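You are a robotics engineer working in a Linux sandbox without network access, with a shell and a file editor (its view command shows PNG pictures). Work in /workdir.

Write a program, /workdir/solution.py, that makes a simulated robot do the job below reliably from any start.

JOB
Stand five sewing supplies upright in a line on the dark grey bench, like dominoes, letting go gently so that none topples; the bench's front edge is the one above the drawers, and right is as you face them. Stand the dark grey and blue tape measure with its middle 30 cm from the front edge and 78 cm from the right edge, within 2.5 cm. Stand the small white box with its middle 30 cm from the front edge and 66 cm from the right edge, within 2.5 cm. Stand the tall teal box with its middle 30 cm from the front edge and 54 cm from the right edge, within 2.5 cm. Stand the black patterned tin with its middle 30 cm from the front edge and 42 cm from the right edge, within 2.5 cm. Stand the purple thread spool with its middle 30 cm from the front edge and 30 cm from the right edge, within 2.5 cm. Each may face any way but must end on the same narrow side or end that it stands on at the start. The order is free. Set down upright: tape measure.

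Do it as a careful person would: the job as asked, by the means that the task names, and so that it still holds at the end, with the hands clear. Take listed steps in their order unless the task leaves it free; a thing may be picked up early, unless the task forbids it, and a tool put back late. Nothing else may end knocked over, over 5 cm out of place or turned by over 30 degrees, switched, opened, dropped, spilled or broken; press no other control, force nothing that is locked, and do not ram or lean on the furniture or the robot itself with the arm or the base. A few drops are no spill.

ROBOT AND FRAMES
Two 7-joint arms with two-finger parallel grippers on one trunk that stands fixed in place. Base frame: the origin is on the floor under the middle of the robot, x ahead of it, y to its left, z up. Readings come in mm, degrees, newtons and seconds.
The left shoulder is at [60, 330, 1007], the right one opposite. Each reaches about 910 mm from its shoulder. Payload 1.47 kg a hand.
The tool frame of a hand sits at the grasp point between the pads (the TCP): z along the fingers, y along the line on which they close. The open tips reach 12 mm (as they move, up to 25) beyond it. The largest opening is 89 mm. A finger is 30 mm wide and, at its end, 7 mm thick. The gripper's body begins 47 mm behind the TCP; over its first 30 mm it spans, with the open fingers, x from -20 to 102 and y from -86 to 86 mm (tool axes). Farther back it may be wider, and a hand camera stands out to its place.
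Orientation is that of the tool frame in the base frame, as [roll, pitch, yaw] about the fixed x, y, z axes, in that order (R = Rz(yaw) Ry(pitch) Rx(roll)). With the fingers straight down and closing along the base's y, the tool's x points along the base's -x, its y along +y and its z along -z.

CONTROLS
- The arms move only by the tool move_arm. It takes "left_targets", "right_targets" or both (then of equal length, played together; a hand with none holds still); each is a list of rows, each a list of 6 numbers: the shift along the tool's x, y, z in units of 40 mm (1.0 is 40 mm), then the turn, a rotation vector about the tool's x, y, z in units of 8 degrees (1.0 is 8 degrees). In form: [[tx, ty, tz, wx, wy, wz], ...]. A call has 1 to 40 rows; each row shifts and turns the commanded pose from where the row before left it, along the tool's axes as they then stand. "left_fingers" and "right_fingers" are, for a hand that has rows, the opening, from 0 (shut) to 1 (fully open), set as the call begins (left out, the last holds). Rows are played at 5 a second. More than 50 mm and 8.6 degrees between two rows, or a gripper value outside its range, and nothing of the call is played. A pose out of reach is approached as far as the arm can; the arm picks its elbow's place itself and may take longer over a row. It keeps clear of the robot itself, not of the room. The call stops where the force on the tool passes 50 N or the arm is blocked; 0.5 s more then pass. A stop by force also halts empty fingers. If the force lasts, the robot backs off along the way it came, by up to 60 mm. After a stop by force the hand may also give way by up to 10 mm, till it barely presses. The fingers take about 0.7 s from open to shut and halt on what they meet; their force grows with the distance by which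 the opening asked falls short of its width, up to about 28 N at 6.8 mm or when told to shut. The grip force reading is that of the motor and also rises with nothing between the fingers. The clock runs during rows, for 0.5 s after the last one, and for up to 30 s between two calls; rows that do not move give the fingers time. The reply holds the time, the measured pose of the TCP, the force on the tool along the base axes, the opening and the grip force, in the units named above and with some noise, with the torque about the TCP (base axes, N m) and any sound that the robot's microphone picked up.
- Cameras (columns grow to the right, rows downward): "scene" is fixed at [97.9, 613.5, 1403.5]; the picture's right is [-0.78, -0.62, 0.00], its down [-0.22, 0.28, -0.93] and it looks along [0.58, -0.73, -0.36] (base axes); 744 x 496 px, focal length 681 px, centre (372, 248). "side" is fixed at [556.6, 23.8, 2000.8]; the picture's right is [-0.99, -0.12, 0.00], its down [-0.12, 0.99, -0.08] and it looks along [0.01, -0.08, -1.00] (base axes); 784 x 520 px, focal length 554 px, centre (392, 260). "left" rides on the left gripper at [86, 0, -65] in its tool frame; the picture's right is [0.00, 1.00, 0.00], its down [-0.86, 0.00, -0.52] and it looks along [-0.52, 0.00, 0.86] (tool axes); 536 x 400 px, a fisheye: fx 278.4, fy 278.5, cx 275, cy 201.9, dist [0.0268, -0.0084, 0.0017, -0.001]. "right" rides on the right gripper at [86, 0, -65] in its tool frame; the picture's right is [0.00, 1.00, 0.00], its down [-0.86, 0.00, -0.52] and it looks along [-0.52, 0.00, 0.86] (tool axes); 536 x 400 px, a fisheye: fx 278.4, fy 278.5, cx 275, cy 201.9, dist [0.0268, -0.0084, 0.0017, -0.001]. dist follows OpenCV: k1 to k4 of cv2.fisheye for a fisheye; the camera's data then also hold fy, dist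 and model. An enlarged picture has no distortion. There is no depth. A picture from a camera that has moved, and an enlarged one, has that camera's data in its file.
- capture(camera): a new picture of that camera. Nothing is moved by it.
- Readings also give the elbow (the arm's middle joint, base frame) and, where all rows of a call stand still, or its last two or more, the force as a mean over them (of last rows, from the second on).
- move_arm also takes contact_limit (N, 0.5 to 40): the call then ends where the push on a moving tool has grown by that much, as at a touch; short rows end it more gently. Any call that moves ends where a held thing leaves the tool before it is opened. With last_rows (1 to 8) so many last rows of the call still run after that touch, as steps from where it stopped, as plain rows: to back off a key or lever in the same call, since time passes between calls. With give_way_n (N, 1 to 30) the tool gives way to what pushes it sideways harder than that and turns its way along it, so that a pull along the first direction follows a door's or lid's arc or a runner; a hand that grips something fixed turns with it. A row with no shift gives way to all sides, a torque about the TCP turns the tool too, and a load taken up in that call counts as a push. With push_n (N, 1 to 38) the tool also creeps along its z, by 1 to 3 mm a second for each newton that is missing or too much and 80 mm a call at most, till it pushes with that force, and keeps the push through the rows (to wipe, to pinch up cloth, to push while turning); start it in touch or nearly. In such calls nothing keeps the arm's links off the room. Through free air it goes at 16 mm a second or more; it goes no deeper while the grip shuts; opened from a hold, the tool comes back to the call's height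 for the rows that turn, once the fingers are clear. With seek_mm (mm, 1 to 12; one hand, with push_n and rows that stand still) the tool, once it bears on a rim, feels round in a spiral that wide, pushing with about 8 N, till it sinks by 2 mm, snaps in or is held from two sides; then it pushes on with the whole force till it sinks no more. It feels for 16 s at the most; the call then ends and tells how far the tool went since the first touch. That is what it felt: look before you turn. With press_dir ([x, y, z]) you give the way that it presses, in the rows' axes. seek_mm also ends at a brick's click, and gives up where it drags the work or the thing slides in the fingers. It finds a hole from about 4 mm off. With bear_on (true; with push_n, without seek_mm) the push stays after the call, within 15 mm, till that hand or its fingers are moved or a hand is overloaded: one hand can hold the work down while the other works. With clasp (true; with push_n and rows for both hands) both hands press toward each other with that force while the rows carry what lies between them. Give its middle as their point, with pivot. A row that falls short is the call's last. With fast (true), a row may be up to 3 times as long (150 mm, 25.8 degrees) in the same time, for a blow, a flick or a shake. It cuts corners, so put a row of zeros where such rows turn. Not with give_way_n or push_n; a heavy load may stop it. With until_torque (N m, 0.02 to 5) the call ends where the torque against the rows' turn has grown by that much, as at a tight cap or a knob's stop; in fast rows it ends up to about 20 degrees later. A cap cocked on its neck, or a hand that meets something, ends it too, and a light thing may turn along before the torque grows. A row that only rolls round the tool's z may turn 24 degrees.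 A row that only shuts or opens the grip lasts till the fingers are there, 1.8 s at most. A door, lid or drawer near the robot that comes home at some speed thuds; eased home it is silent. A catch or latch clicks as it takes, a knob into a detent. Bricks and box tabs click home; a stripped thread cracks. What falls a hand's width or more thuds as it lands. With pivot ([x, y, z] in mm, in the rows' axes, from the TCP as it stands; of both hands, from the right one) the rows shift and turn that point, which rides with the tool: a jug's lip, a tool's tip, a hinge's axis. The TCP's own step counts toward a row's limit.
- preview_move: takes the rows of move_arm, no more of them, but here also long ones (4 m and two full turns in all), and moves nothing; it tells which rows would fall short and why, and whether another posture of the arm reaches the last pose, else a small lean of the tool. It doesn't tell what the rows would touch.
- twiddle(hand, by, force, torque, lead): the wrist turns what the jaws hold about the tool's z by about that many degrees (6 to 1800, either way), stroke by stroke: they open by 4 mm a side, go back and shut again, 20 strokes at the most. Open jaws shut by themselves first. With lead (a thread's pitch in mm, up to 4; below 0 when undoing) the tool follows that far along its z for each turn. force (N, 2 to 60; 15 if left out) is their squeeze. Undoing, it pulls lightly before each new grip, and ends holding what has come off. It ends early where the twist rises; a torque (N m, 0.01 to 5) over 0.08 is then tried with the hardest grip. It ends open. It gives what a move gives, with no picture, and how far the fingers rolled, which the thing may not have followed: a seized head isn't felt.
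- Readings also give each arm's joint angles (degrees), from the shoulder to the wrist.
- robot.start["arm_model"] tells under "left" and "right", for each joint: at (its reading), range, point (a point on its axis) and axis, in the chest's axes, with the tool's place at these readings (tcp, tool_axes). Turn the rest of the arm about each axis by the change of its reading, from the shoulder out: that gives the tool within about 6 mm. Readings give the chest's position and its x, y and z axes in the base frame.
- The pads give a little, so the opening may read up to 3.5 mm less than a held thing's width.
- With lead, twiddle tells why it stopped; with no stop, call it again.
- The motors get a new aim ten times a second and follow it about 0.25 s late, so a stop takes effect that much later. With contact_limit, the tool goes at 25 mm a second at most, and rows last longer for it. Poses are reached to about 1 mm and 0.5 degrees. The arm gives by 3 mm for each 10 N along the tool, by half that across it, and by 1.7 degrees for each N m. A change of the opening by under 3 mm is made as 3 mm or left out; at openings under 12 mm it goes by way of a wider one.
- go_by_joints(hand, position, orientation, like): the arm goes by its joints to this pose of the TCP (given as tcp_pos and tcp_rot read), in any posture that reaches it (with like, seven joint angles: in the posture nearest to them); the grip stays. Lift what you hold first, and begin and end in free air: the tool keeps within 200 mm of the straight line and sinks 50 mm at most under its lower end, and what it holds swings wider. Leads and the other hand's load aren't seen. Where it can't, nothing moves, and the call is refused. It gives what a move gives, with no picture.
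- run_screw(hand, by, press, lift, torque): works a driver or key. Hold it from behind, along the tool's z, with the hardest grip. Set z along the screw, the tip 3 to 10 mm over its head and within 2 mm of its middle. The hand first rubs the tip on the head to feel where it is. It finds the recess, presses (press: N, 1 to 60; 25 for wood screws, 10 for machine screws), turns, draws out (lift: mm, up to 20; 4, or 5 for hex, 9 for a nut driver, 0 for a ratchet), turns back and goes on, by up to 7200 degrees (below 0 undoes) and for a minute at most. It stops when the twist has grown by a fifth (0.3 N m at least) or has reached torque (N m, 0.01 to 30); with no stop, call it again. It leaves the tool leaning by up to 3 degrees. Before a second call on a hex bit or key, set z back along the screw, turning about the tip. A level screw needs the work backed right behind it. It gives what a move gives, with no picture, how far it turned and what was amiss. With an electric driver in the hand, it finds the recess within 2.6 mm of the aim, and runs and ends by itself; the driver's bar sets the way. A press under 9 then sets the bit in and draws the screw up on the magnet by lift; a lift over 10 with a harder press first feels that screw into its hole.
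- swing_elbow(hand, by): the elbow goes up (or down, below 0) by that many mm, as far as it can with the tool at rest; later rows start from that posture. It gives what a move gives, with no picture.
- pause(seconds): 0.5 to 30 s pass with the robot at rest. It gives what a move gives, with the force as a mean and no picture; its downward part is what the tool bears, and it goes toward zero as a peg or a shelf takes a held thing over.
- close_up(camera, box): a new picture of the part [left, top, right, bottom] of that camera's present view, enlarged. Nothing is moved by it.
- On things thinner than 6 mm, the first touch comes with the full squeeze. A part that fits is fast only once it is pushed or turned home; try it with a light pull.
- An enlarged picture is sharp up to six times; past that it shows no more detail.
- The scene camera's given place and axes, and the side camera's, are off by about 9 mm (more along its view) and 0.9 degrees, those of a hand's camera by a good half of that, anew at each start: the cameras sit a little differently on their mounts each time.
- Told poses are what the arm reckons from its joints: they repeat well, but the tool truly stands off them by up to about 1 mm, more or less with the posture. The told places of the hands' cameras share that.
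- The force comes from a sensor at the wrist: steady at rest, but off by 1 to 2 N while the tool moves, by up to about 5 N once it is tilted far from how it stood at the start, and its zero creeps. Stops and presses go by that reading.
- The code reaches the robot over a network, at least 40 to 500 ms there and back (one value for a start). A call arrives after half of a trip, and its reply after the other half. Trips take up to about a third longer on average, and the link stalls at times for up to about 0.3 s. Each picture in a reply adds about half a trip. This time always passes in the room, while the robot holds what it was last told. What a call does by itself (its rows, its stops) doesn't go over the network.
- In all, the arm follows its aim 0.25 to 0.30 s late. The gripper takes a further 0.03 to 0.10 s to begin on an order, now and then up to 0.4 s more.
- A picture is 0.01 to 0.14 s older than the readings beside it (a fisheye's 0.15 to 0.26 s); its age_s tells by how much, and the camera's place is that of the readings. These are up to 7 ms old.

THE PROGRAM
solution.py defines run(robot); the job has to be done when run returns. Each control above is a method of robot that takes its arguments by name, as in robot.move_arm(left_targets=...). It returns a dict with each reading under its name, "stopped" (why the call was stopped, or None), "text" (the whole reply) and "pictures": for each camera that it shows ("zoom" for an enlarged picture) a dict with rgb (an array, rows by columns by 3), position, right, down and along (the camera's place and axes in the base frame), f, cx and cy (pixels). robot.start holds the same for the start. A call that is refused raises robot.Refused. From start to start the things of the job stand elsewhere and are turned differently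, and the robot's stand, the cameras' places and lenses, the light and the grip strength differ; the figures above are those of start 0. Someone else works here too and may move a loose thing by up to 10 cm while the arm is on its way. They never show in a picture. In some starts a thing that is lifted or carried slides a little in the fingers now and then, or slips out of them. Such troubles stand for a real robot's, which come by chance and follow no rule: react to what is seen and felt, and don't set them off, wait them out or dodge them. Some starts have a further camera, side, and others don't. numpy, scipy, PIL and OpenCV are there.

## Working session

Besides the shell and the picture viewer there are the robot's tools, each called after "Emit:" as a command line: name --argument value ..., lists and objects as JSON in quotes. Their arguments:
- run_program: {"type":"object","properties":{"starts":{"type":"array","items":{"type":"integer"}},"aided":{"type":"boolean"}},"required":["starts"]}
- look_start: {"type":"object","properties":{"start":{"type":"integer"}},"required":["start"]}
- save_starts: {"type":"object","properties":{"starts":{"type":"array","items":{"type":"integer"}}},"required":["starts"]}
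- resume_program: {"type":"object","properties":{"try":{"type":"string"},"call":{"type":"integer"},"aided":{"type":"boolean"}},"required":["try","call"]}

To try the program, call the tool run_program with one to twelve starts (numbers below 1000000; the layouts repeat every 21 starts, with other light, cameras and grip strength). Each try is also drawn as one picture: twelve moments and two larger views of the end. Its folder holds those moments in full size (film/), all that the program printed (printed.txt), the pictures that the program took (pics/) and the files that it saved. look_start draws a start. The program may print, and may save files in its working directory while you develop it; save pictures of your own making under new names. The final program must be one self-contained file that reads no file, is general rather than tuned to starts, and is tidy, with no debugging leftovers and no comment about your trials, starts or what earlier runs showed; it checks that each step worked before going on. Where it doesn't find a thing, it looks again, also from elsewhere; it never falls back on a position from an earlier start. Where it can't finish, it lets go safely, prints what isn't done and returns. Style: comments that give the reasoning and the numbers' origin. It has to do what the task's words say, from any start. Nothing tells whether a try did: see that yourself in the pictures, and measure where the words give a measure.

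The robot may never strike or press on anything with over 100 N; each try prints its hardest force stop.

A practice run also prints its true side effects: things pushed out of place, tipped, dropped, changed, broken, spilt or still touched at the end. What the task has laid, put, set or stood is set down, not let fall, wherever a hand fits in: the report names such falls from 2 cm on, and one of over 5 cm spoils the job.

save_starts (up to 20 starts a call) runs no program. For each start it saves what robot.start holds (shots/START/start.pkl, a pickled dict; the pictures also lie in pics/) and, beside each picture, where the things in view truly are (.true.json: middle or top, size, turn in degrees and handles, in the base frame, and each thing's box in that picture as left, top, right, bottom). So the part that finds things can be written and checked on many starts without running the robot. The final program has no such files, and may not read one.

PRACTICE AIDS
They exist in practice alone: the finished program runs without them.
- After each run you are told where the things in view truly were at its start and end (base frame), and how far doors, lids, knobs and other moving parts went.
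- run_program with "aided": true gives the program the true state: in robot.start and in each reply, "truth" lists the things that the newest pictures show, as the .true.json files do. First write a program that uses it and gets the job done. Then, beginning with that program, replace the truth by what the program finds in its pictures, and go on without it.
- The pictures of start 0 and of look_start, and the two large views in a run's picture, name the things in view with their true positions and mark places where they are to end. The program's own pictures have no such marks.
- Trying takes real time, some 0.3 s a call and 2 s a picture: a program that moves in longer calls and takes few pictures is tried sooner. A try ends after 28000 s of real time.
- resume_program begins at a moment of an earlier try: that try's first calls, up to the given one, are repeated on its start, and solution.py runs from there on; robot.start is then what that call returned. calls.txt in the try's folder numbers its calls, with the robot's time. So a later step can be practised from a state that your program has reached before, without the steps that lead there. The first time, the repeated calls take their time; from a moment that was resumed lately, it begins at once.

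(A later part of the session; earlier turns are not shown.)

View /workdir/viz/a.png

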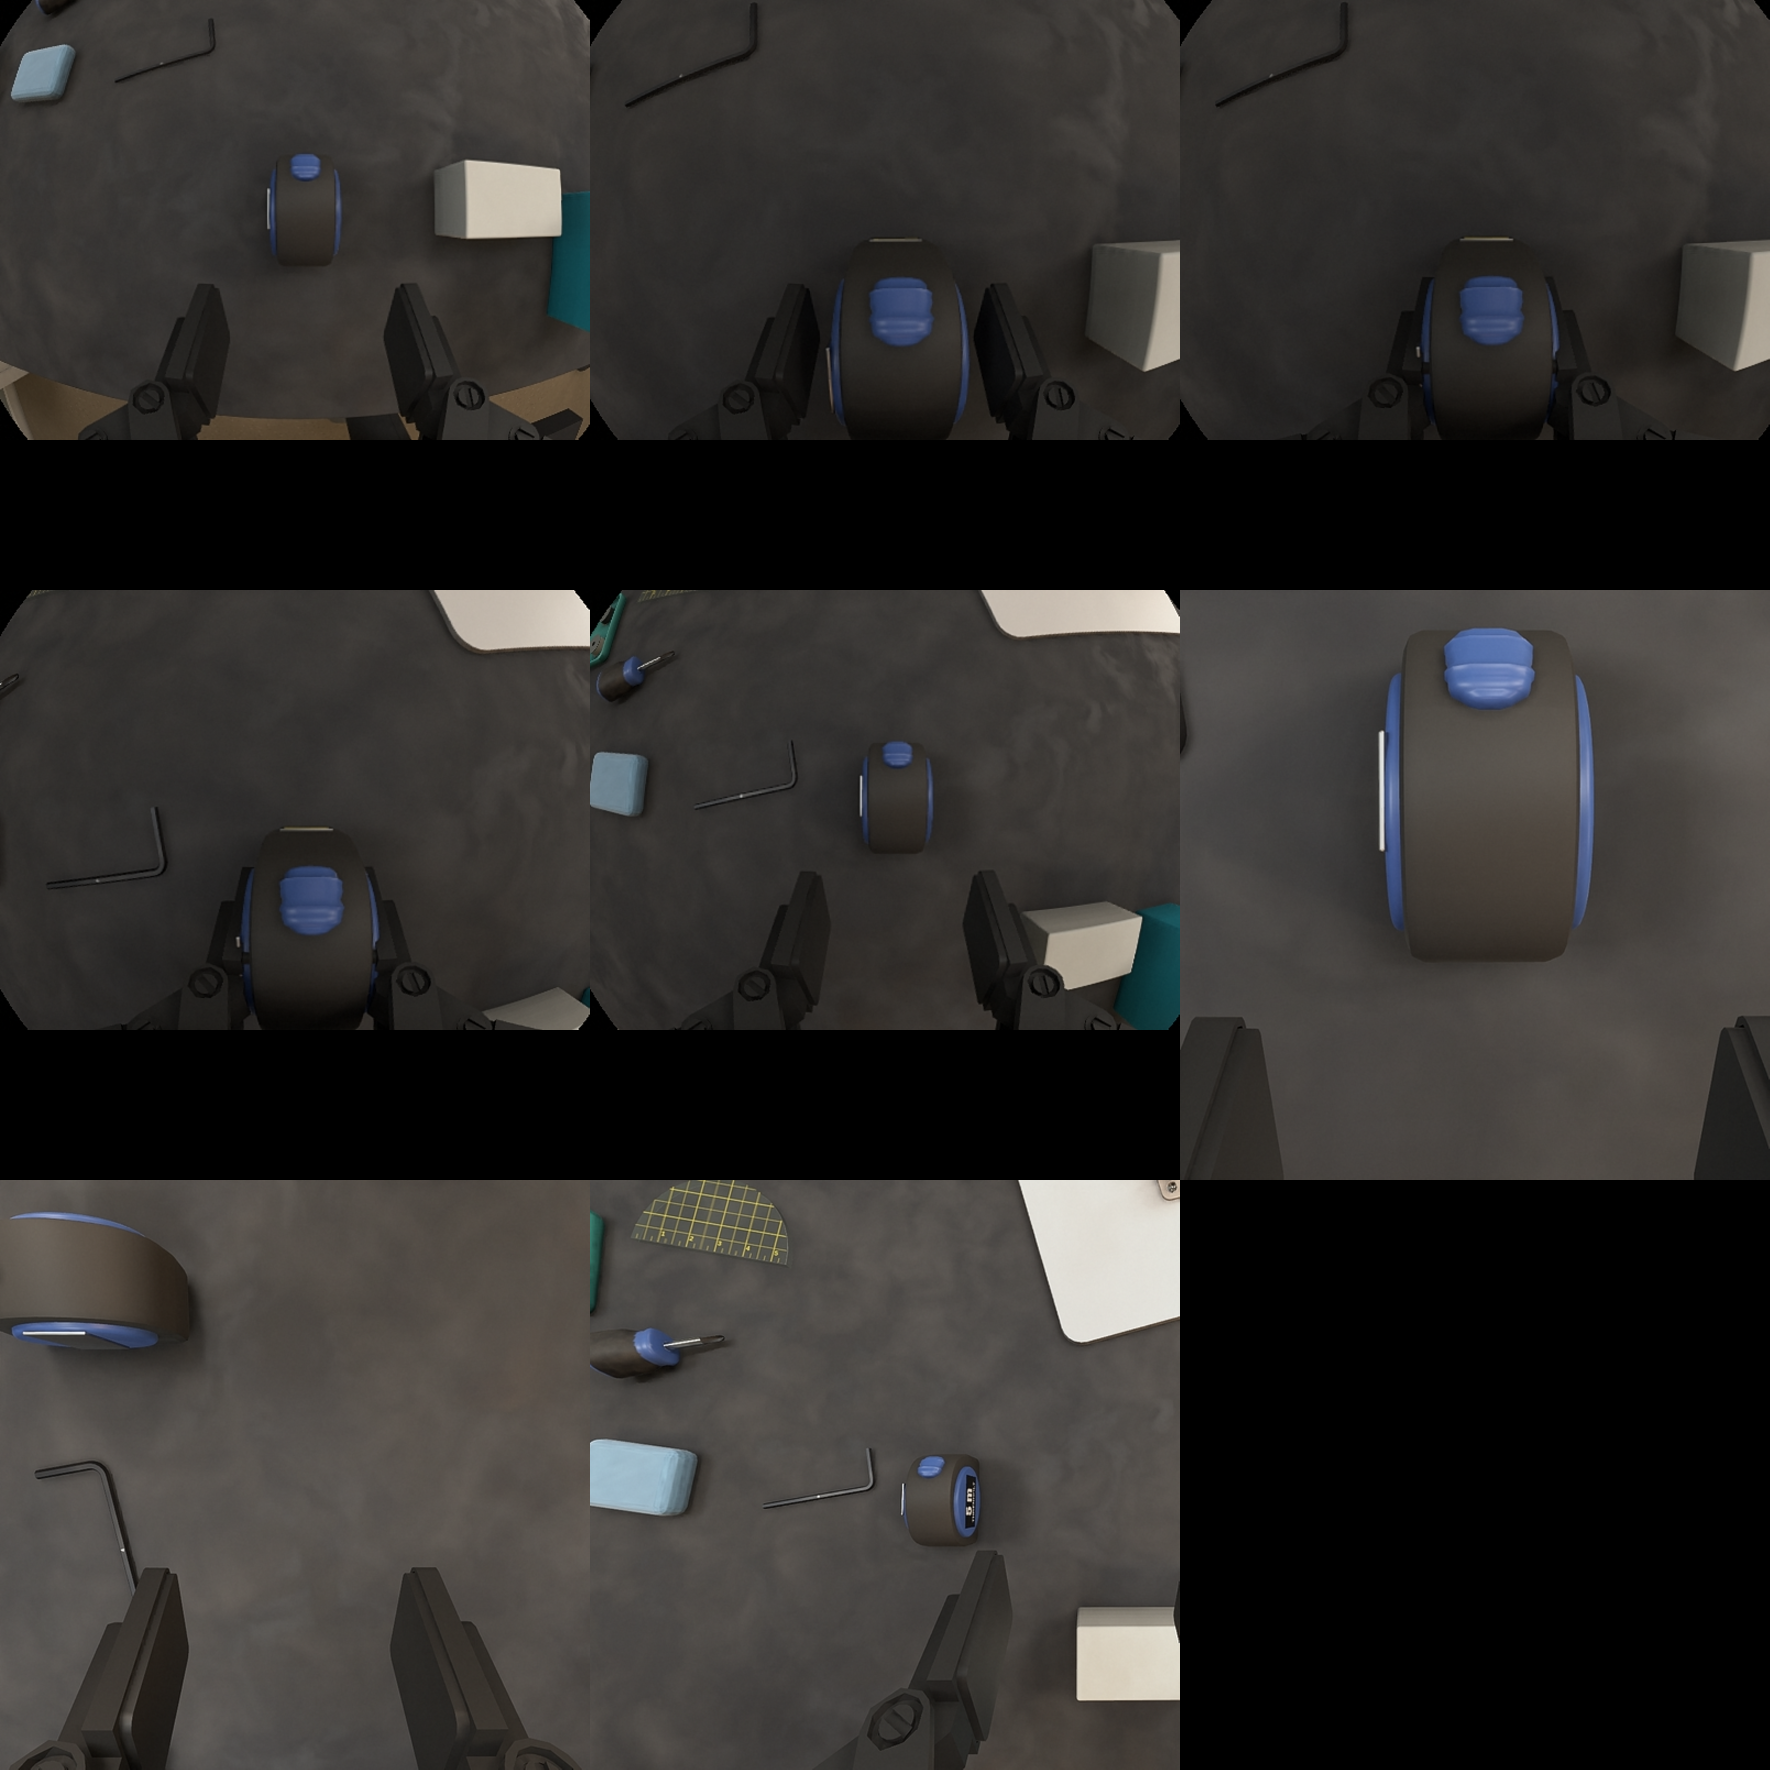

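```bash
cd /workdir; df -h . | tail -1; mkdir -p src
cat > src/p1_geometry.py <<'E'
import itertools
from dataclasses import dataclass, replace
from functools import lru_cache

import cv2
import numpy as np
from scipy.spatial.transform import Rotation

# Lengths are in mm, angles in degrees and forces in N, in the base frame. On
# the bench, u is the distance from the front edge and v that from the right.

HANDS = ("left", "right")
UP = np.array([0.0, 0.0, 1.0])

TAPE, WHITE, TEAL = "tape measure", "white box", "teal box"
TIN, SPOOL = "black tin", "thread spool"

# The places that the job names.
GOAL_U = 300.0
GOAL_V = {TAPE: 780.0, WHITE: 660.0, TEAL: 540.0, TIN: 420.0, SPOOL: 300.0}

# The supplies' own measures as they stand: length, thickness, height. Only
# the thickness fits between the fingers, but for the round spool.
SIZE = {TAPE: (72, 32, 67), WHITE: (90, 50, 50), TEAL: (115, 60, 135),
        TIN: (150, 60, 110), SPOOL: (28, 28, 43)}
TALLEST = max(size[2] for size in SIZE.values())


# ---------------------------------------------------------------- geometry

def wrap(angle, period=360.0):
    """The equivalent angle that is nearest to zero."""
    return (angle + period / 2) % period - period / 2


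def unit(vectors):
    return vectors / np.maximum(np.linalg.norm(vectors, axis=-1, keepdims=True), 1e-9)


def bearing(vector):
    return np.degrees(np.arctan2(vector[..., 1], vector[..., 0]))


def yaw_axes(yaw):
    c, s = np.cos(np.radians(yaw)), np.sin(np.radians(yaw))
    return np.array([[c, -s, 0.0], [s, c, 0.0], [0.0, 0.0, 1.0]])


def grid(*values):
    """All combinations of the values, one to a row."""
    return np.array(list(itertools.product(*values)), float)


@dataclass(frozen=True)
class Bench:
    """The front right corner of the top, and the direction of u."""
    x: float
    y: float
    z: float
    yaw: float

    def point(self, u, v, height=0.0):
        local = np.stack(np.broadcast_arrays(u, v, height), axis=-1)
        return local @ yaw_axes(self.yaw).T + [self.x, self.y, self.z]

    def local(self, points):
        return (points - np.array([self.x, self.y, self.z])) @ yaw_axes(self.yaw)

    def goal(self, name):
        return self.point(GOAL_U, GOAL_V[name])


@dataclass(frozen=True)
class Thing:
    """A standing supply: the middle of its foot and the way its length runs."""
    name: str
    x: float
    y: float
    z: float
    yaw: float

    @property
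    def foot(self):
        return np.array([self.x, self.y, self.z])

    @property
    def size(self):
        return np.array(SIZE[self.name], float)

    @property
    def centre(self):
        return self.foot + UP * self.size[2] / 2

    def distance(self, points):
        """How far the points are from its bounding shape; below 0 inside."""
        local = np.abs((points - self.centre) @ yaw_axes(self.yaw))
        if self.name == SPOOL:
            local[..., 0], local[..., 1] = np.hypot(local[..., 0], local[..., 1]), 0.0
        over = local - self.size / 2
        return np.linalg.norm(np.maximum(over, 0), axis=-1) + np.minimum(over.max(axis=-1), 0)


# --------------------------------------------------------- the robot's shape
# A hand's pose is [x, y, z, heading, lean]. The fingers always close level.
# The heading is the side on which the hand's camera sits, and the fingers lean
# that way from straight down, so that the camera rises as the hand leans.

SHOULDER = {"left": np.array([60.0, 330.0, 1007.0]), "right": np.array([60.0, -330.0, 1007.0])}
FULL_OPENING = 89.0

# From arm_model: the two long links, and the wrist joint, which lies 247 mm
# behind the TCP and 76 mm off the tool's axis.
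UPPER_ARM, FOREARM, WRIST_BACK, WRIST_ASIDE = 297.7, 351.2, 247.0, 76.0


def tool_axes(poses):
    """The tool's x, y and z as the columns of a matrix, for each pose."""
    heading, lean = np.radians(poses[..., 3]), np.radians(poses[..., 4:5])
    ahead = np.stack([np.cos(heading), np.sin(heading), 0 * heading], axis=-1)
    x = ahead * np.cos(lean) + UP * np.sin(lean)
    z = ahead * np.sin(lean) - UP * np.cos(lean)
    return np.stack([x, np.cross(z, x), z], axis=-1)


def wrist_place(hand, tcp, fingers):
    """The wrist joint, swung round the tool's axis toward the shoulder."""
    hub = tcp - WRIST_BACK * fingers
    back = SHOULDER[hand] - hub
    return hub + WRIST_ASIDE * unit(back - fingers * np.sum(back * fingers, -1, keepdims=True))


def stretch(hand, poses):
    """The distance from shoulder to wrist at each pose."""
    wrist = wrist_place(hand, poses[..., :3], tool_axes(poses)[..., 2])
    return np.linalg.norm(wrist - SHOULDER[hand], axis=-1)


def elbow_place(hand, wrist):
    """The elbow, taken to be above the line from shoulder to wrist."""
    line = wrist - SHOULDER[hand]
    span = np.linalg.norm(line, axis=-1, keepdims=True)
    cos = np.clip((UPPER_ARM**2 + span**2 - FOREARM**2) / (2 * UPPER_ARM * span), -1, 1)
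    along = line / span
    above = unit(UP - along * along[..., 2:])
    return SHOULDER[hand] + UPPER_ARM * (cos * along + np.sqrt(1 - cos**2) * above)


@lru_cache(maxsize=None)
def hand_balls(opening):
    """The hand as balls [x, y, z, radius] in the tool frame, fingers first.

    The measures are the data sheet's, filled in from the gripper's outline.
    The fingers swing on links, so their tips come forward as they shut.
    """
    tip, knuckle_y, knuckle_z = (np.interp(opening, [0, 36, 53, 71, 89], values) for values in (
        [25, 25, 23, 19.5, 12], [52, 69, 75, 82, 88], [-42, -50, -56, -62, -72]))
    pad = opening / 2
    finger = np.vstack([
        grid([-12.5, -4, 4, 12.5], [pad + 3.5], [tip - 3.5, tip - 10], [3.5]),
        grid([-9, 0, 9], [pad + 7], tip - np.array([17, 25, 33]), [7]),
        grid([-6, 6], [pad + 9], [tip - 45], [9]),
        np.linspace([0, pad + 16, tip - 50, 10], [0, knuckle_y - 7, knuckle_z, 8], 4),
        np.linspace([0, knuckle_y - 14, knuckle_z - 5, 8], [0, 50, -85, 8], 2)])
    body = np.vstack([
        grid([-16, 0, 16], np.linspace(-42, 42, 7), [-54], [9]),
        grid([0], [-27, 0, 27], [-72], [28]),
        grid([0], [-21, 0, 21], [-100], [33]),
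        grid([0], [-12, 12], [-128], [38]),
        grid([0], [0], [-160, -195, -230, -265], [46]),
        grid([-47], [-8, 8], [-92, -104, -116], [13]),             # the box on its back
        np.linspace([45, 0, -122, 9], [75, 0, -100, 9], 3),        # the camera's stalk
        [[92, 0, -84, 21]]])                                       # the camera
    return np.vstack([finger, finger * [1, -1, 1, 1], body])


def arm_balls(hand, poses, opening):
    """Centres (pose, ball, xyz) and radii of the hand, wrist and forearm."""
    axes, balls = tool_axes(poses), hand_balls(round(opening))
    centres = poses[:, None, :3] + balls[:, :3] @ axes.transpose(0, 2, 1)
    wrist = wrist_place(hand, poses[:, :3], axes[..., 2])
    forearm = np.linspace(wrist, elbow_place(hand, wrist), 6, axis=1)
    return np.concatenate([centres, forearm], axis=1), np.r_[balls[:, 3], [62] * 6]


def interpolate(way, step, turn):
    """Poses along the waypoints, at most step mm and turn degrees apart."""
    poses = [np.asarray(way[0], float)[None]]
    for a, b in itertools.pairwise(np.asarray(way, float)):
        count = max(np.linalg.norm((b - a)[:3]) / step, np.linalg.norm((b - a)[3:]) / turn, 1)
        poses.append(np.linspace(a, b, int(np.ceil(count)) + 1)[1:])
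    return np.vstack(poses)


E
cat > src/p3_planning.py <<'E'
# ------------------------------------------------------------------ planning

# The arm is straight at 649 mm from shoulder to wrist; near that it is slow
# and inexact. Under 230 mm it folds onto itself.
MAX_STRETCH, EASY_STRETCH, MIN_STRETCH = 641.0, 620.0, 230.0
# The last joint turns 175 degrees either way from the arm's own direction.
MAX_TWIST = 150.0
# At this height of the TCP the whole hand passes 20 mm over the tallest thing,
# wherever someone may have put that meanwhile.
TRAVEL_HEIGHT = TALLEST + 50.0
# Things are carried this low wherever there is a lane, so that one that slips
# out lands on its foot.
CARRY_HEIGHT = 14.0
# Least and comfortable gap to anything that is not to be touched.
MIN_GAP, EASY_GAP = 3.0, 16.0
# Left of and behind this part of the bench (u, v) lie other people's tools.
WORK_AREA = np.array([[50.0, 50.0], [370.0, 850.0]])


@dataclass
class Visit:
    """A way down to a thing's place and, backward, up from it."""
    cost: float
    hover: np.ndarray
    pose: np.ndarray
    opening: float


@dataclass
class Move:
    """One thing's whole trip, from its pick to its place."""
    cost: float
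    name: str
    hand: str
    pick: Visit
    place: Visit
    carry: list = None


def untwisted(hand, point, heading):
    """The heading, counted the short way round from the arm's direction."""
    direction = bearing(np.asarray(point)[:3] - SHOULDER[hand])
    return direction + wrap(heading - direction)


def reach_cost(hand, poses):
    """How hard the worst of the poses is on the arm; inf if out of reach."""
    span = stretch(hand, poses)
    twist = np.abs(poses[:, 3] - bearing(poses[:, :3] - SHOULDER[hand])).max()
    if span.max() > MAX_STRETCH or span.min() < MIN_STRETCH or twist > MAX_TWIST:
        return np.inf
    return (0.4 * max(span.max() - EASY_STRETCH, 0) + 0.1 * max(330 - span.min(), 0)
            + 0.3 * max(twist - 100, 0))


def gap_cost(gap):
    return np.inf if gap < MIN_GAP else 0.4 * max(EASY_GAP - gap, 0) ** 2


def least_gap(centres, radii, things):
    return min([(thing.distance(centres) - radii).min() for thing in things], default=np.inf)


@lru_cache(maxsize=None)
def grips(name, lean):
    """Ways to hold a thing, as (cost, TCP's shift toward the hand, its height).

    The first is as deep as bench and palm allow. It is over the middle, where
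    the weight does not turn the thing in the pads, unless a shift gains much
    depth. The second is higher, for when neighbours crowd the fingers.
    """
    thing = Thing(name, 0.0, 0.0, 0.0, 0.0)
    length, thickness, top = SIZE[name]
    balls = hand_balls(thickness)
    is_palm = balls[:, 2] < -45
    deepest = []
    for shift in np.arange(0, length / 4, 5):
        for height in np.arange(top / 2, top + 10):
            pose = np.array([-shift, 0, height, 0, lean])
            centres = pose[:3] + balls[:, :3] @ tool_axes(pose).T
            if ((centres[:, 2] - balls[:, 3]).min() >= 5
                    and least_gap(centres[is_palm], balls[is_palm, 3], [thing]) >= 7):
                deepest.append((max(22 - (top - height), 0) + 0.5 * shift, shift, height))
                break
    cost, shift, height = min(deepest)
    higher = [(cost + 20, shift, height + 12)] if top - height >= 16 else []
    return [(cost, shift, height)] + higher


def best_visit(hand, thing, lean, grip, others, slacks):
    """The best way down to a thing, with the hand headed along its length.

    The hand may come in along its fingers or more steeply, and the fingers
    may stand off the thing by any of the slacks.
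    """
    _, shift, height = grip
    ahead = yaw_axes(thing.yaw)[:, 0]
    pose = np.r_[thing.foot - shift * ahead + height * UP,
                 untwisted(hand, thing.foot, thing.yaw), lean]
    best = None
    if np.isinf(reach_cost(hand, pose[None])):
        return best
    for slant in (1.0, 0.5, 0.0):
        way_up = UP - ahead * np.tan(np.radians(slant * lean))
        hover = pose + np.r_[way_up * (TRAVEL_HEIGHT - height), 0, 0]
        poses = interpolate([hover, pose], 15, 10)
        for slack in slacks:
            cost = reach_cost(hand, poses) + 2 * (1 - slant) + 3 * (slacks[0] - slack)
            if cost >= (best.cost if best else np.inf):
                break
            opening = min(thing.size[1] + 2 * slack, FULL_OPENING)
            cost += gap_cost(least_gap(*arm_balls(hand, poses, opening), others))
            if cost < (best.cost if best else np.inf):
                best = Visit(cost, hover, pose, opening)
    return best


def sole(name, shift, height, poses):
    """Points (pose, point, xyz) on the foot of a thing that the hand holds."""
    length, thickness, _ = SIZE[name]
    points = grid(np.linspace(-length / 2, length / 2, 2 + length // 15) + shift,
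                  np.linspace(-thickness / 2, thickness / 2, 2 + thickness // 15), [-height])
    if name == SPOOL:
        points[:, :2] = unit(points[:, :2]) * length / 2
    return np.array([pose[:3] + points @ yaw_axes(pose[3]).T for pose in poses])


def plan_carry(move, grip, bench, others):
    """The cost and the waypoints of the best way to carry the thing.

    Straight ways are tried first, then ways round the others by a waypoint
    or two. Only where no lane is free does the thing go over them.
    """
    start, end = move.pick.pose, move.place.pose
    thickness = SIZE[move.name][1]

    def way_cost(way, limit):
        length = np.linalg.norm(np.diff(np.array(way)[:, :3], axis=0), axis=1).sum()
        poses = interpolate(way, 15, 8)
        cost = 0.02 * length + reach_cost(move.hand, poses)
        if cost < limit:
            gap = least_gap(sole(move.name, *grip[1:], poses), 0.0, others)
            if cost + gap_cost(gap) < limit:
                gap = min(gap, least_gap(*arm_balls(move.hand, poses, thickness), others))
            cost += gap_cost(gap)
        return cost

    ends_cost = way_cost([start, start], np.inf), way_cost([end, end], np.inf)
    if np.isinf(max(ends_cost)):
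        return np.inf, None
    least = max(ends_cost) + 0.02 * np.linalg.norm((end - start)[:3])
    random = np.random.default_rng(0)
    best = (np.inf, None)
    for lift in CARRY_HEIGHT + np.array([0, *sorted({thing.size[2] for thing in others})]):
        risk = 0.0 if lift == CARRY_HEIGHT else 60 + 0.3 * lift
        first, last = (pose + np.r_[UP * lift, 0, 0] for pose in (start, end))
        for attempt in range(120 if lift == CARRY_HEIGHT else 15):
            if best[0] < least + risk + 3:
                return best
            vias = []
            for share in np.sort(random.uniform(0, 1, min(attempt, 1 + attempt % 2))):
                via = first + share * (last - first)
                spot = bench.local(via[:3])
                spot[:2] = np.clip(spot[:2] + random.normal(0, 30 + attempt, 2), *WORK_AREA)
                via[:3] = bench.point(*spot)
                via[3] = random.choice([first[3], via[3], last[3]])
                vias.append(via)
            way = [start, first, *vias, last, end]
            cost = risk + way_cost(way, best[0] - risk)
            if cost < best[0]:
                best = (cost, way)
    return best


def rough_moves(name, target, bench, things):
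    """(move, grip) for each hand, lean and grip that picks and places it."""
    thing = things[name]
    others = [other for other in things.values() if other.name != name]
    pick_turns = range(0, 360, 20) if name == SPOOL else (0, 180)
    moves = []
    for hand, lean in itertools.product(HANDS, range(0, 56, 5)):
        for grip in grips(name, lean):
            # Lengths are to run across the line, as those of dominoes do.
            place = None
            for turn in (0, -10, 10, -20, 20, -35, 35, -60, 60, -90, 90):
                if place and place.cost <= 0.5 * abs(turn):
                    break
                visit = best_visit(hand, Thing(name, *target, bench.yaw + turn), lean, grip,
                                   others, (7, 4))
                if visit and (not place or visit.cost + 0.5 * abs(turn) < place.cost):
                    place = replace(visit, cost=visit.cost + 0.5 * abs(turn))
            if not place:
                continue
            for turn in pick_turns:
                pick = best_visit(hand, replace(thing, yaw=thing.yaw + turn), lean, grip,
                                  others, (12, 8, 5))
                if pick:
                    # Near a lean of 25 the hand's camera looks straight down.
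                    cost = (grip[0] + pick.cost + place.cost + 0.3 * abs(lean - 25)
                            + 0.03 * abs(pick.pose[3] - place.pose[3]))
                    moves.append((Move(cost, name, hand, pick, place), grip))
    return moves


def plan_move(errands, bench, things, is_possible):
    """The best of all moves for the errands (name, target, extra cost), or None.

    Carrying only adds to a move's cost, so it is planned for the most
    promising ones alone. is_possible has the last word on each.
    """
    rough = [(replace(move, cost=move.cost + extra), grip) for name, target, extra in errands
             for move, grip in rough_moves(name, target, bench, things)]
    rough.sort(key=lambda entry: entry[0].cost)
    ready, tries = [], {}
    for move, grip in rough + [(None, None)]:
        ready.sort(key=lambda done: done.cost)
        while ready and (move is None or ready[0].cost <= move.cost + 8):
            best = ready.pop(0)
            if is_possible(best):
                return best
            tries[best.name, best.hand] -= 1
        if move is None or tries.get((move.name, move.hand), 0) >= 4:
            continue
        tries[move.name, move.hand] = tries.get((move.name, move.hand), 0) + 1
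        others = [thing for thing in things.values() if thing.name != move.name]
        cost, way = plan_carry(move, grip, bench, others)
        if way:
            ready.append(replace(move, cost=move.cost + cost, carry=way))
    return None


E
cat > truth.py <<'E'
import json,glob,numpy as np
NAMES={'tape measure':('tape measure',0),'chalk box':('white box',90),'pin box':('teal box',90),'button tin':('black tin',0),'thread spool':('thread spool',0)}
def from_truth(S,T):
    things={};bench=None
    for t in T:
        if t['name']=='bench top':
            yaw=t['yaw']+90; c=np.array(t['top'])-S.yaw_axes(yaw)@[480,640,0]; bench=S.Bench(*c,yaw)
        elif t['name'] in NAMES:
            n,d=NAMES[t['name']]; things[n]=S.Thing(n,t['centre'][0],t['centre'][1],945.0,t['yaw']+d)
    return bench,things
def shot_truth(s):
    T={}
    for f in glob.glob(f'/workdir/shots/{s}/pics/*.true.json'):
        for t in json.load(open(f))['things']: T[t['name']]=t
    return list(T.values())
E
cat > t_plan.py <<'E'
import sys,types,time,numpy as np
from truth import *
S=types.ModuleType('S'); sys.modules['S']=S
exec(open('src/p1_geometry.py').read()+open('src/p3_planning.py').read(),S.__dict__)
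for n in S.SIZE: print(n,[(l,[tuple(round(float(v)) for v in g) for g in S.grips(n,l)][0]) for l in (0,20,30,40,45,50,55)])
for s in range(21):
    bench,things=from_truth(S,shot_truth(s)); todo=list(things); out=[]; t=time.time()
    while todo:
        m=S.plan_move([(n,bench.goal(n),0.15*S.SIZE[n][2]) for n in todo],bench,things,lambda m:True)
        if not m: out.append('STUCK '+str(todo)); break
        out.append(f"{m.name.split()[0][:4]}/{m.hand[0]} l{m.pick.pose[4]:.0f} a{m.pick.pose[3]:.0f}>{m.place.pose[3]:.0f} c{m.cost:.0f} v{len(m.carry)-4} h{m.carry[1][2]-m.carry[0][2]:.0f}")
        things[m.name]=S.Thing(m.name,*bench.goal(m.name),m.place.pose[3]); todo.remove(m.name)
    print(s,' | '.join(out),round(time.time()-t,1))
E
python3 t_plan.py
```

```text
/dev/vda        252G  1.7G   80G   2% /
tape measure [(0, (0, 0, 34)), (20, (0, 0, 38)), (30, (0, 0, 44)), (40, (2, 5, 44)), (45, (3, 5, 46)), (50, (4, 5, 46)), (55, (5, 5, 48))]
white box [(0, (1, 0, 29)), (20, (4, 0, 32)), (30, (4, 0, 32)), (40, (7, 0, 35)), (45, (9, 10, 32)), (50, (10, 10, 33)), (55, (10, 15, 31))]
teal box [(0, (0, 0, 98)), (20, (0, 0, 106)), (30, (0, 0, 112)), (40, (8, 0, 120)), (45, (12, 0, 124)), (50, (15, 25, 116)), (55, (17, 25, 118))]
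black tin [(0, (0, 0, 73)), (20, (0, 0, 81)), (30, (0, 0, 88)), (40, (7, 0, 95)), (45, (12, 0, 100)), (50, (16, 0, 104)), (55, (21, 0, 109))]
thread spool [(0, (10, 0, 30)), (20, (12, 0, 34)), (30, (12, 0, 34)), (40, (12, 0, 34)), (45, (12, 0, 34)), (50, (12, 0, 32)), (55, (10, 0, 32))]
0 tape/l l25 a0>0 c13 v0 h14 | whit/l l35 a-90>0 c20 v0 h14 | thre/r l25 a-8>-0 c23 v0 h14 | blac/r l25 a90>0 c24 v0 h14 | teal/r l40 a0>0 c37 v0 h14 2.0
1 tape/l l25 a0>0 c17 v0 h14 | thre/r l30 a6>0 c26 v0 h14 | blac/r l40 a90>-0 c40 v0 h14 | teal/l l50 a0>0 c46 v0 h14 | STUCK ['white box'] 1.1
2 tape/l l30 a-0>-0 c18 v0 h14 | thre/r l25 a4>0 c27 v0 h14 | whit/l l35 a-90>-0 c29 v0 h14 | blac/r l35 a90>0 c37 v0 h14 | teal/l l50 a-0>0 c47 v0 h14 1.1
3 tape/l l25 a0>-0 c13 v0 h14 | whit/l l30 a-90>-0 c18 v0 h14 | blac/r l25 a90>0 c23 v0 h14 | thre/r l25 a-9>-0 c22 v0 h14 | teal/l l25 a-0>-0 c25 v0 h14 2.0
4 tape/l l25 a0>0 c13 v0 h14 | whit/l l25 a-90>0 c18 v0 h14 | blac/r l25 a90>-0 c23 v0 h14 | thre/r l25 a29>0 c26 v2 h14 | teal/l l25 a0>-0 c25 v0 h14 4.8
5 tape/l l25 a0>0 c13 v0 h14 | whit/l l25 a-90>0 c20 v0 h14 | blac/r l25 a90>-0 c27 v1 h14 | thre/r l25 a0>0 c24 v0 h14 | teal/l l25 a0>-0 c24 v0 h14 4.4
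6 tape/l l25 a0>0 c13 v0 h14 | thre/r l25 a7>0 c23 v0 h14 | blac/r l30 a90>-0 c25 v0 h14 | whit/l l30 a-90>-0 c24 v0 h14 | teal/l l35 a0>0 c33 v0 h14 1.7
7 whit/l l25 a-90>-0 c18 v0 h14 | tape/l l25 a0>-0 c13 v0 h14 | thre/r l25 a3>0 c26 v0 h14 | blac/r l25 a90>0 c23 v0 h14 | teal/l l30 a0>0 c28 v0 h14 2.5
8 tape/l l25 a0>-0 c13 v0 h14 | thre/r l25 a-1>-0 c25 v1 h14 | blac/r l25 a90>0 c23 v0 h14 | whit/l l35 a-90>-0 c25 v1 h14 | teal/l l25 a-0>-0 c25 v0 h14 3.1
9 blac/r l25 a45>-45 c23 v0 h14 | tape/r l35 a-45>-45 c23 v0 h14 | teal/r l25 a-45>-45 c24 v0 h14 | whit/r l25 a45>-55 c23 v0 h14 | thre/r l25 a-141>-45 c33 v0 h14 3.7
10 thre/r l25 a5>-0 c25 v0 h14 | blac/r l25 a90>0 c23 v0 h14 | teal/l l25 a0>-0 c25 v0 h14 | whit/l l25 a-90>-10 c23 v0 h14 | tape/l l25 a0>-0 c13 v0 h14 3.6
11 tape/l l25 a0>0 c13 v0 h14 | whit/l l30 a-90>-0 c19 v0 h14 | thre/r l25 a9>0 c27 v0 h14 | blac/r l30 a90>-0 c25 v0 h14 | teal/l l35 a0>0 c34 v0 h14 1.9
12 tape/l l25 a0>-0 c13 v0 h14 | whit/l l25 a-90>-0 c18 v0 h14 | thre/r l25 a1>-0 c22 v0 h14 | blac/r l25 a90>0 c25 v1 h14 | teal/l l25 a0>-0 c25 v0 h14 2.8
13 thre/r l30 a7>0 c33 v1 h14 | teal/l l40 a-0>0 c45 v0 h14 | tape/l l35 a0>0 c45 v0 h14 | blac/r l45 a90>10 c49 v0 h14 | STUCK ['white box'] 1.8
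14 tape/l l25 a0>-0 c13 v0 h14 | whit/l l25 a-90>-0 c17 v0 h14 | thre/r l25 a-3>0 c22 v0 h14 | blac/r l25 a90>0 c23 v0 h14 | teal/l l30 a-0>0 c27 v0 h14 2.2
15 tape/l l25 a0>0 c13 v0 h14 | thre/r l25 a3>-0 c23 v0 h14 | whit/l l35 a-90>0 c23 v0 h14 | blac/r l35 a90>-0 c30 v0 h14 | teal/l l30 a-0>0 c27 v0 h14 1.6
16 whit/r l15 a45>-45 c21 v1 h14 | tape/r l25 a-45>-45 c13 v0 h14 | blac/r l25 a45>-45 c23 v0 h14 | teal/r l25 a-45>-45 c24 v0 h14 | thre/r l25 a39>-45 c34 v0 h14 3.5
17 tape/l l25 a0>0 c13 v0 h14 | whit/l l25 a-90>0 c18 v0 h14 | blac/r l35 a90>-0 c32 v1 h14 | thre/r l25 a9>-0 c25 v2 h14 | teal/l l30 a0>0 c28 v0 h14 3.5
18 tape/l l25 a0>0 c13 v0 h14 | whit/l l35 a-90>-0 c20 v0 h14 | thre/r l25 a-6>0 c24 v0 h14 | blac/r l30 a90>-0 c25 v0 h14 | teal/l l35 a-0>0 c33 v0 h14 1.6
19 tape/l l25 a0>-0 c13 v0 h14 | whit/l l25 a-90>-0 c17 v0 h14 | blac/r l25 a90>0 c23 v0 h14 | thre/r l25 a-52>-0 c27 v0 h14 | teal/l l25 a0>-0 c25 v0 h14 2.7
20 tape/l l25 a0>-0 c13 v0 h14 | whit/l l25 a-90>-0 c17 v0 h14 | thre/r l25 a0>0 c22 v0 h14 | blac/r l25 a90>0 c26 v1 h14 | teal/l l30 a-0>0 c27 v0 h14 3.3
```

```bash
cd /workdir; python3 - <<'E'
s=open('src/p3_planning.py').read()
s=s.replace('''    """A way down to a thing's place and, backward, up from it."""
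    cost: float
    hover: np.ndarray
    pose: np.ndarray
''','''    """A way down to a thing's place and, backward, up from it."""
    cost: float
    high: np.ndarray
    low: np.ndarray
    pose: np.ndarray
''')
s=s.replace('''def gap_cost(gap):''','''def within_reach(hand, pose):
    """The pose, drawn level toward the shoulder till it is easily reached."""
    inward = unit((SHOULDER[hand] - pose[:3]) * [1, 1, 0])
    poses = pose + np.arange(0, 600, 10)[:, None] * np.r_[inward, 0, 0]
    return poses[np.argmin(np.maximum(stretch(hand, poses), EASY_STRETCH))]


def gap_cost(gap):''')
s=s.replace('''        hover = pose + np.r_[way_up * (TRAVEL_HEIGHT - height), 0, 0]
        poses = interpolate([hover, pose], 15, 10)
''','''        # At the low hover the finger tips, 30 mm under the TCP, are 10 mm over it.
        low, high = (pose + np.r_[way_up * (level - height), 0, 0]
                     for level in (thing.size[2] + 40, TRAVEL_HEIGHT))
        high = within_reach(hand, high)
        poses = interpolate([high, low, pose], 15, 10)
''')
s=s.replace("best = Visit(cost, hover, pose, opening)","best = Visit(cost, high, low, pose, opening)")
open('src/p3_planning.py','w').write(s)
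E
python3 t_plan.py | sed -n '7,8p;19p'
cat > src/p4_motion.py <<'E'
# -------------------------------------------------------------------- motion

class Trouble(Exception):
    """A step did not go as planned."""


def rows_between(poses, start_axes=None):
    """move_arm's rows from each pose to the next."""
    axes = tool_axes(poses)
    if start_axes is not None:
        axes[0] = start_axes
    shifts = np.einsum("nij,ni->nj", axes[:-1], np.diff(poses[:, :3], axis=0))
    turns = Rotation.from_matrix(axes[:-1].transpose(0, 2, 1) @ axes[1:]).as_rotvec(degrees=True)
    return np.hstack([shifts / 40, turns / 8]).tolist()


def eased(poses, step, turn):
    """Finely spaced poses, thinned to a pace that starts and ends softly."""
    change = np.diff(poses, axis=0)
    effort = np.maximum(np.linalg.norm(change[:, :3], axis=1) / step,
                        np.linalg.norm(change[:, 3:], axis=1) / turn)
    done = np.r_[0, np.cumsum(effort)]
    # A half cosine is at most pi / 2 times as fast as its mean.
    count = max(int(np.ceil(done[-1] * np.pi / 2)), 1)
    marks = done[-1] * (1 - np.cos(np.linspace(0, np.pi, count + 1))) / 2
    return np.column_stack([np.interp(marks, done, column) for column in poses.T])


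class Arms:
    """Both arms, with the poses they were last told and their newest readings."""

    def __init__(self, robot):
        self.robot = robot
        self.readings = robot.start
        self.pose, self.told_axes = {}, {}
        for hand in HANDS:
            self.adopt_reading(hand)

    def read(self, hand, what):
        return np.array(self.readings[f"{hand}_{what}"], float)

    def adopt_reading(self, hand):
        """Take the measured pose as the told one, as the robot does at a stop."""
        tcp, axes = self.read(hand, "tcp_pos"), measured_axes(self.readings, hand)
        heading = bearing(axes[:, 1]) + 90
        lean = np.degrees(np.arctan2(axes[2, 0], -axes[2, 2]))
        self.pose[hand] = np.r_[tcp, untwisted(hand, tcp, heading), lean]
        self.told_axes[hand] = axes

    def play(self, hand, poses, opening=None, **limits):
        """Run through the poses, one a row. False if the robot stopped short."""
        for first in range(0, len(poses) - 1, 40):
            part = poses[first:first + 41]
            call = {f"{hand}_targets": rows_between(part, self.told_axes[hand]), **limits}
            if opening is not None:
                call[f"{hand}_fingers"] = float(np.clip(opening / FULL_OPENING, 0, 1))
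            self.readings = self.robot.move_arm(**call)
            self.pose[hand], self.told_axes[hand] = part[-1], tool_axes(part[-1])
            if self.readings["stopped"] or "out of reach" in self.readings["text"]:
                self.adopt_reading(hand)
                return False
        return True

    def follow(self, hand, way, step, turn=7.5, opening=None, **limits):
        """Go through the waypoints at an even pace of step mm a row."""
        return self.play(hand, interpolate([self.pose[hand], *way], step, turn), opening, **limits)

    def glide(self, hand, way, step, turn, **limits):
        """Go through the waypoints with a soft start and end."""
        poses = eased(interpolate([self.pose[hand], *way], 2, 1), step, turn)
        return self.play(hand, poses, **limits)

    def set_fingers(self, hand, opening):
        """Open or shut with the arm at rest; 0.8 s cover the fingers' stroke."""
        self.follow(hand, [self.pose[hand]] * 4, 1, opening=opening)

    def can_follow(self, hand, way):
        """Whether the robot itself finds all of the way in reach."""
        for spacing in itertools.count(40, 20):
            poses = interpolate([self.pose[hand], *way], spacing, spacing / 3)
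            if len(poses) <= 41:
                break
        try:
            reply = self.robot.preview_move(
                **{f"{hand}_targets": rows_between(poses, self.told_axes[hand])})
        except self.robot.Refused:
            return False
        return "fall short" not in reply["text"]

    def airway(self, hand, goal):
        """Waypoints to a pose high over the bench, bent inward where out of reach."""
        start = self.pose[hand]
        way = []
        for pose in interpolate([start, goal], 120, 45)[1:-1]:
            # Keeping 400 mm from the shoulder keeps the hand off the robot.
            out = (pose[:3] - SHOULDER[hand]) * [1, 1, 0]
            push = unit(out) * max(400 - np.linalg.norm(out), 0)
            way.append(within_reach(hand, pose + np.r_[push, 0, 0]))
        return way + [goal]

    def travel(self, hand, goal, opening=None):
        """Move through the free air over the things."""
        if not self.follow(hand, self.airway(hand, goal), 35, opening=opening):
            raise Trouble(f"the {hand} hand did not get through the air")


def measured_axes(readings, hand):
    return Rotation.from_euler("xyz", readings[f"{hand}_tcp_rot"], degrees=True).as_matrix()


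E
cat > src/aided_job.py <<'E'
import pickle
NAMES={'tape measure':(TAPE,0),'chalk box':(WHITE,90),'pin box':(TEAL,90),'button tin':(TIN,0),'thread spool':(SPOOL,0)}
class Job:
    def __init__(self, robot):
        self.robot=robot; self.arms=Arms(robot); self.things={}; self.truth={}; self.log=[]
        self.take(robot.start)
        for c,p in robot.start['pictures'].items(): self.rec('start',c,p,robot.start)
    def rec(self,tag,c,p,r):
        ok,png=cv2.imencode('.png',p['rgb'])
        self.log.append(dict(tag=tag,camera=c,pic={k:v for k,v in p.items() if k!='rgb'},png=png,readings={k:v for k,v in self.arms.readings.items() if k not in('pictures','text','truth')},truth=dict(self.truth)))
    def take(self,r):
        for t in r.get('truth',[]):
            self.truth[t['name']]=t
            if t['name']=='bench top':
                yaw=t['yaw']+90; self.bench=Bench(*(np.array(t['top'])-yaw_axes(yaw)@[480,640,0]),yaw)
            elif t['name'] in NAMES:
                n,d=NAMES[t['name']]; self.things[n]=Thing(n,t['centre'][0],t['centre'][1],945.0,t['yaw']+d)
    def look(self,tag,cams):
        old=dict(self.things)
        for c in cams:
            if c not in self.robot.start['pictures']: continue
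            r=self.robot.capture(camera=c); self.take(r); self.rec(tag,c,r['pictures'][c],r)
        moved=[n for n in old if np.linalg.norm(old[n].foot-self.things[n].foot)>5]
        return moved,old
    def say(self,tag,hand,name):
        r=self.arms.readings; self.take(r)
        t=[t for k,t in self.truth.items() if k in NAMES and NAMES[k][0]==name][0]
        ex=[l for l in r['text'].split('\n') if not l.startswith(('left_','right_','chest','time','truth')) and 'joints allow' not in l]
        print(f"  {tag:7s} t={r['time']} tcp={r[hand+'_tcp_pos']} w={r[hand+'_width']} g={r[hand+'_finger_force']} F={r[hand+'_force']} T={r[hand+'_ft_torque']} elb={r[hand+'_elbow'][2]} | {t['centre']} yaw {t['yaw']} tilt {t['tilt']} {t['foot_top_z']}",*[e[:150] for e in ex])
    def park(self,hand):
        s=1 if hand=='left' else -1
        self.arms.travel(hand,np.r_[SHOULDER[hand][:2]+[370,s*220],1250,0,25])
    def survey(self):
        A=self.arms
        for hand,s in(('left',1),('right',-1)):
            A.travel(hand,np.array([500,s*300,1290,0,40.])); A.follow(hand,[A.pose[hand]],1); self.look('first',[hand])
        self.park('left')
        for hand,views in(('right',[(130,150,-60),(150,330,75),(230,470,0)]),('left',[(200,560,0),(150,820,-75),(130,760,55)])):
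            for u,v,turn in views:
                p=self.bench.point(u,v,255); pose=within_reach(hand,np.r_[p,untwisted(hand,p,self.bench.yaw+turn),30])
                A.travel(hand,pose); A.follow(hand,[A.pose[hand]],1); self.look('survey',[hand])
            self.park(hand)
        self.look('survey',['scene','side'])
    def possible(self,m):
        ok=self.arms.can_follow(m.hand,self.arms.airway(m.hand,m.pick.high)+[m.pick.low,*m.carry,m.place.low,m.place.high])
        if not ok: print('  preview refused',m.name,m.hand,m.pick.pose.round(),m.place.pose.round())
        return ok
    def shift(self,m):
        A,h,n=self.arms,m.hand,m.name
        print(f"{n} {h} lean {m.pick.pose[4]} az {m.pick.pose[3]:.0f}>{m.place.pose[3]:.0f} cost {m.cost:.0f} vias {len(m.carry)-4} lift {m.carry[1][2]-m.carry[0][2]:.0f}")
        A.travel(h,m.pick.high,m.pick.opening)
        def check(tag,cams):
            moved,old=self.look(tag+':'+n,cams)
            for k in moved: print('  MOVED at',tag,k,old[k].foot,old[k].yaw,'->',self.things[k].foot,self.things[k].yaw,'tcp',A.pose[h].round(),'t',A.readings['time'])
            return moved
        A.follow(h,[A.pose[h]],1)
        if check('high',[h,'scene','side']): return
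        A.glide(h,[m.pick.low],15,5)
        if check('low',[h]): A.follow(h,[m.pick.high],15); return
        ok=A.follow(h,[m.pick.pose],5,contact_limit=5); self.say('down',h,n)
        if check('down',[h]) or not ok: A.follow(h,[m.pick.low,m.pick.high],15); return
        A.set_fingers(h,0); self.say('shut',h,n); self.look('shut:'+n,[h])
        ok=A.glide(h,m.carry[1:2],6,5); self.say('lift',h,n)
        if ok:
            ok=A.glide(h,m.carry[2:-1],15,6); self.say('carry',h,n)
        self.look('carried:'+n,[h,'scene','side'])
        back=[m.place.low,m.place.high]
        if A.read(h,'width')>SIZE[n][1]-6:
            p=A.pose[h].copy(); p[2]=m.place.pose[2]-5
            A.follow(h,[p],1,contact_limit=3); self.say('lower',h,n)
        if not ok:
            back=[A.pose[h]+np.r_[0,0,SIZE[n][2]+40-(A.pose[h][2]-945),0,0]]; back.append(within_reach(h,np.r_[back[0][:2],945+TRAVEL_HEIGHT,back[0][3:]]))
        A.set_fingers(h,m.place.opening); self.say('open',h,n)
        A.glide(h,back,18,5); self.say('away',h,n)
        self.look('away:'+n,[h])
    def run(self):
        self.survey(); last=None
        for _ in range(14):
            todo=[n for n in SIZE if np.linalg.norm(self.things[n].foot-self.bench.goal(n))>12]
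            if not todo: break
            m=plan_move([(n,self.bench.goal(n),0.15*SIZE[n][2]) for n in todo],self.bench,self.things,lambda m:True)
            if m and last and last!=m.hand: self.park(last)
            m=plan_move([(n,self.bench.goal(n),0.15*SIZE[n][2]) for n in todo],self.bench,self.things,self.possible)
            if not m: print('STUCK',todo); break
            last=m.hand; self.shift(m)
        self.park(last); self.look('end',['scene','side'])
def run(robot):
    j=Job(robot)
    try: j.run()
    finally: pickle.dump(j.log,open('log.pkl','wb'))
E
cat src/p1_geometry.py src/p3_planning.py src/p4_motion.py src/aided_job.py > solution.py
```

```text
1 tape/l l25 a0>0 c17 v0 h14 | thre/r l30 a6>0 c26 v0 h14 | whit/l l30 a-90>-0 c27 v0 h14 | blac/r l40 a90>-0 c40 v0 h14 | teal/l l50 a0>0 c46 v0 h14 1.2
2 tape/l l30 a-0>-0 c18 v0 h14 | whit/l l35 a-90>-0 c21 v0 h14 | thre/r l25 a4>0 c27 v0 h14 | blac/r l35 a90>0 c35 v0 h14 | teal/l l50 a-0>0 c47 v0 h14 1.4
13 whit/l l25 a-90>-0 c32 v1 h14 | tape/l l25 a0>0 c15 v0 h14 | thre/r l30 a7>0 c33 v1 h14 | teal/l l40 a-0>0 c45 v0 h14 | blac/r l45 a90>10 c49 v0 h14 1.9
```

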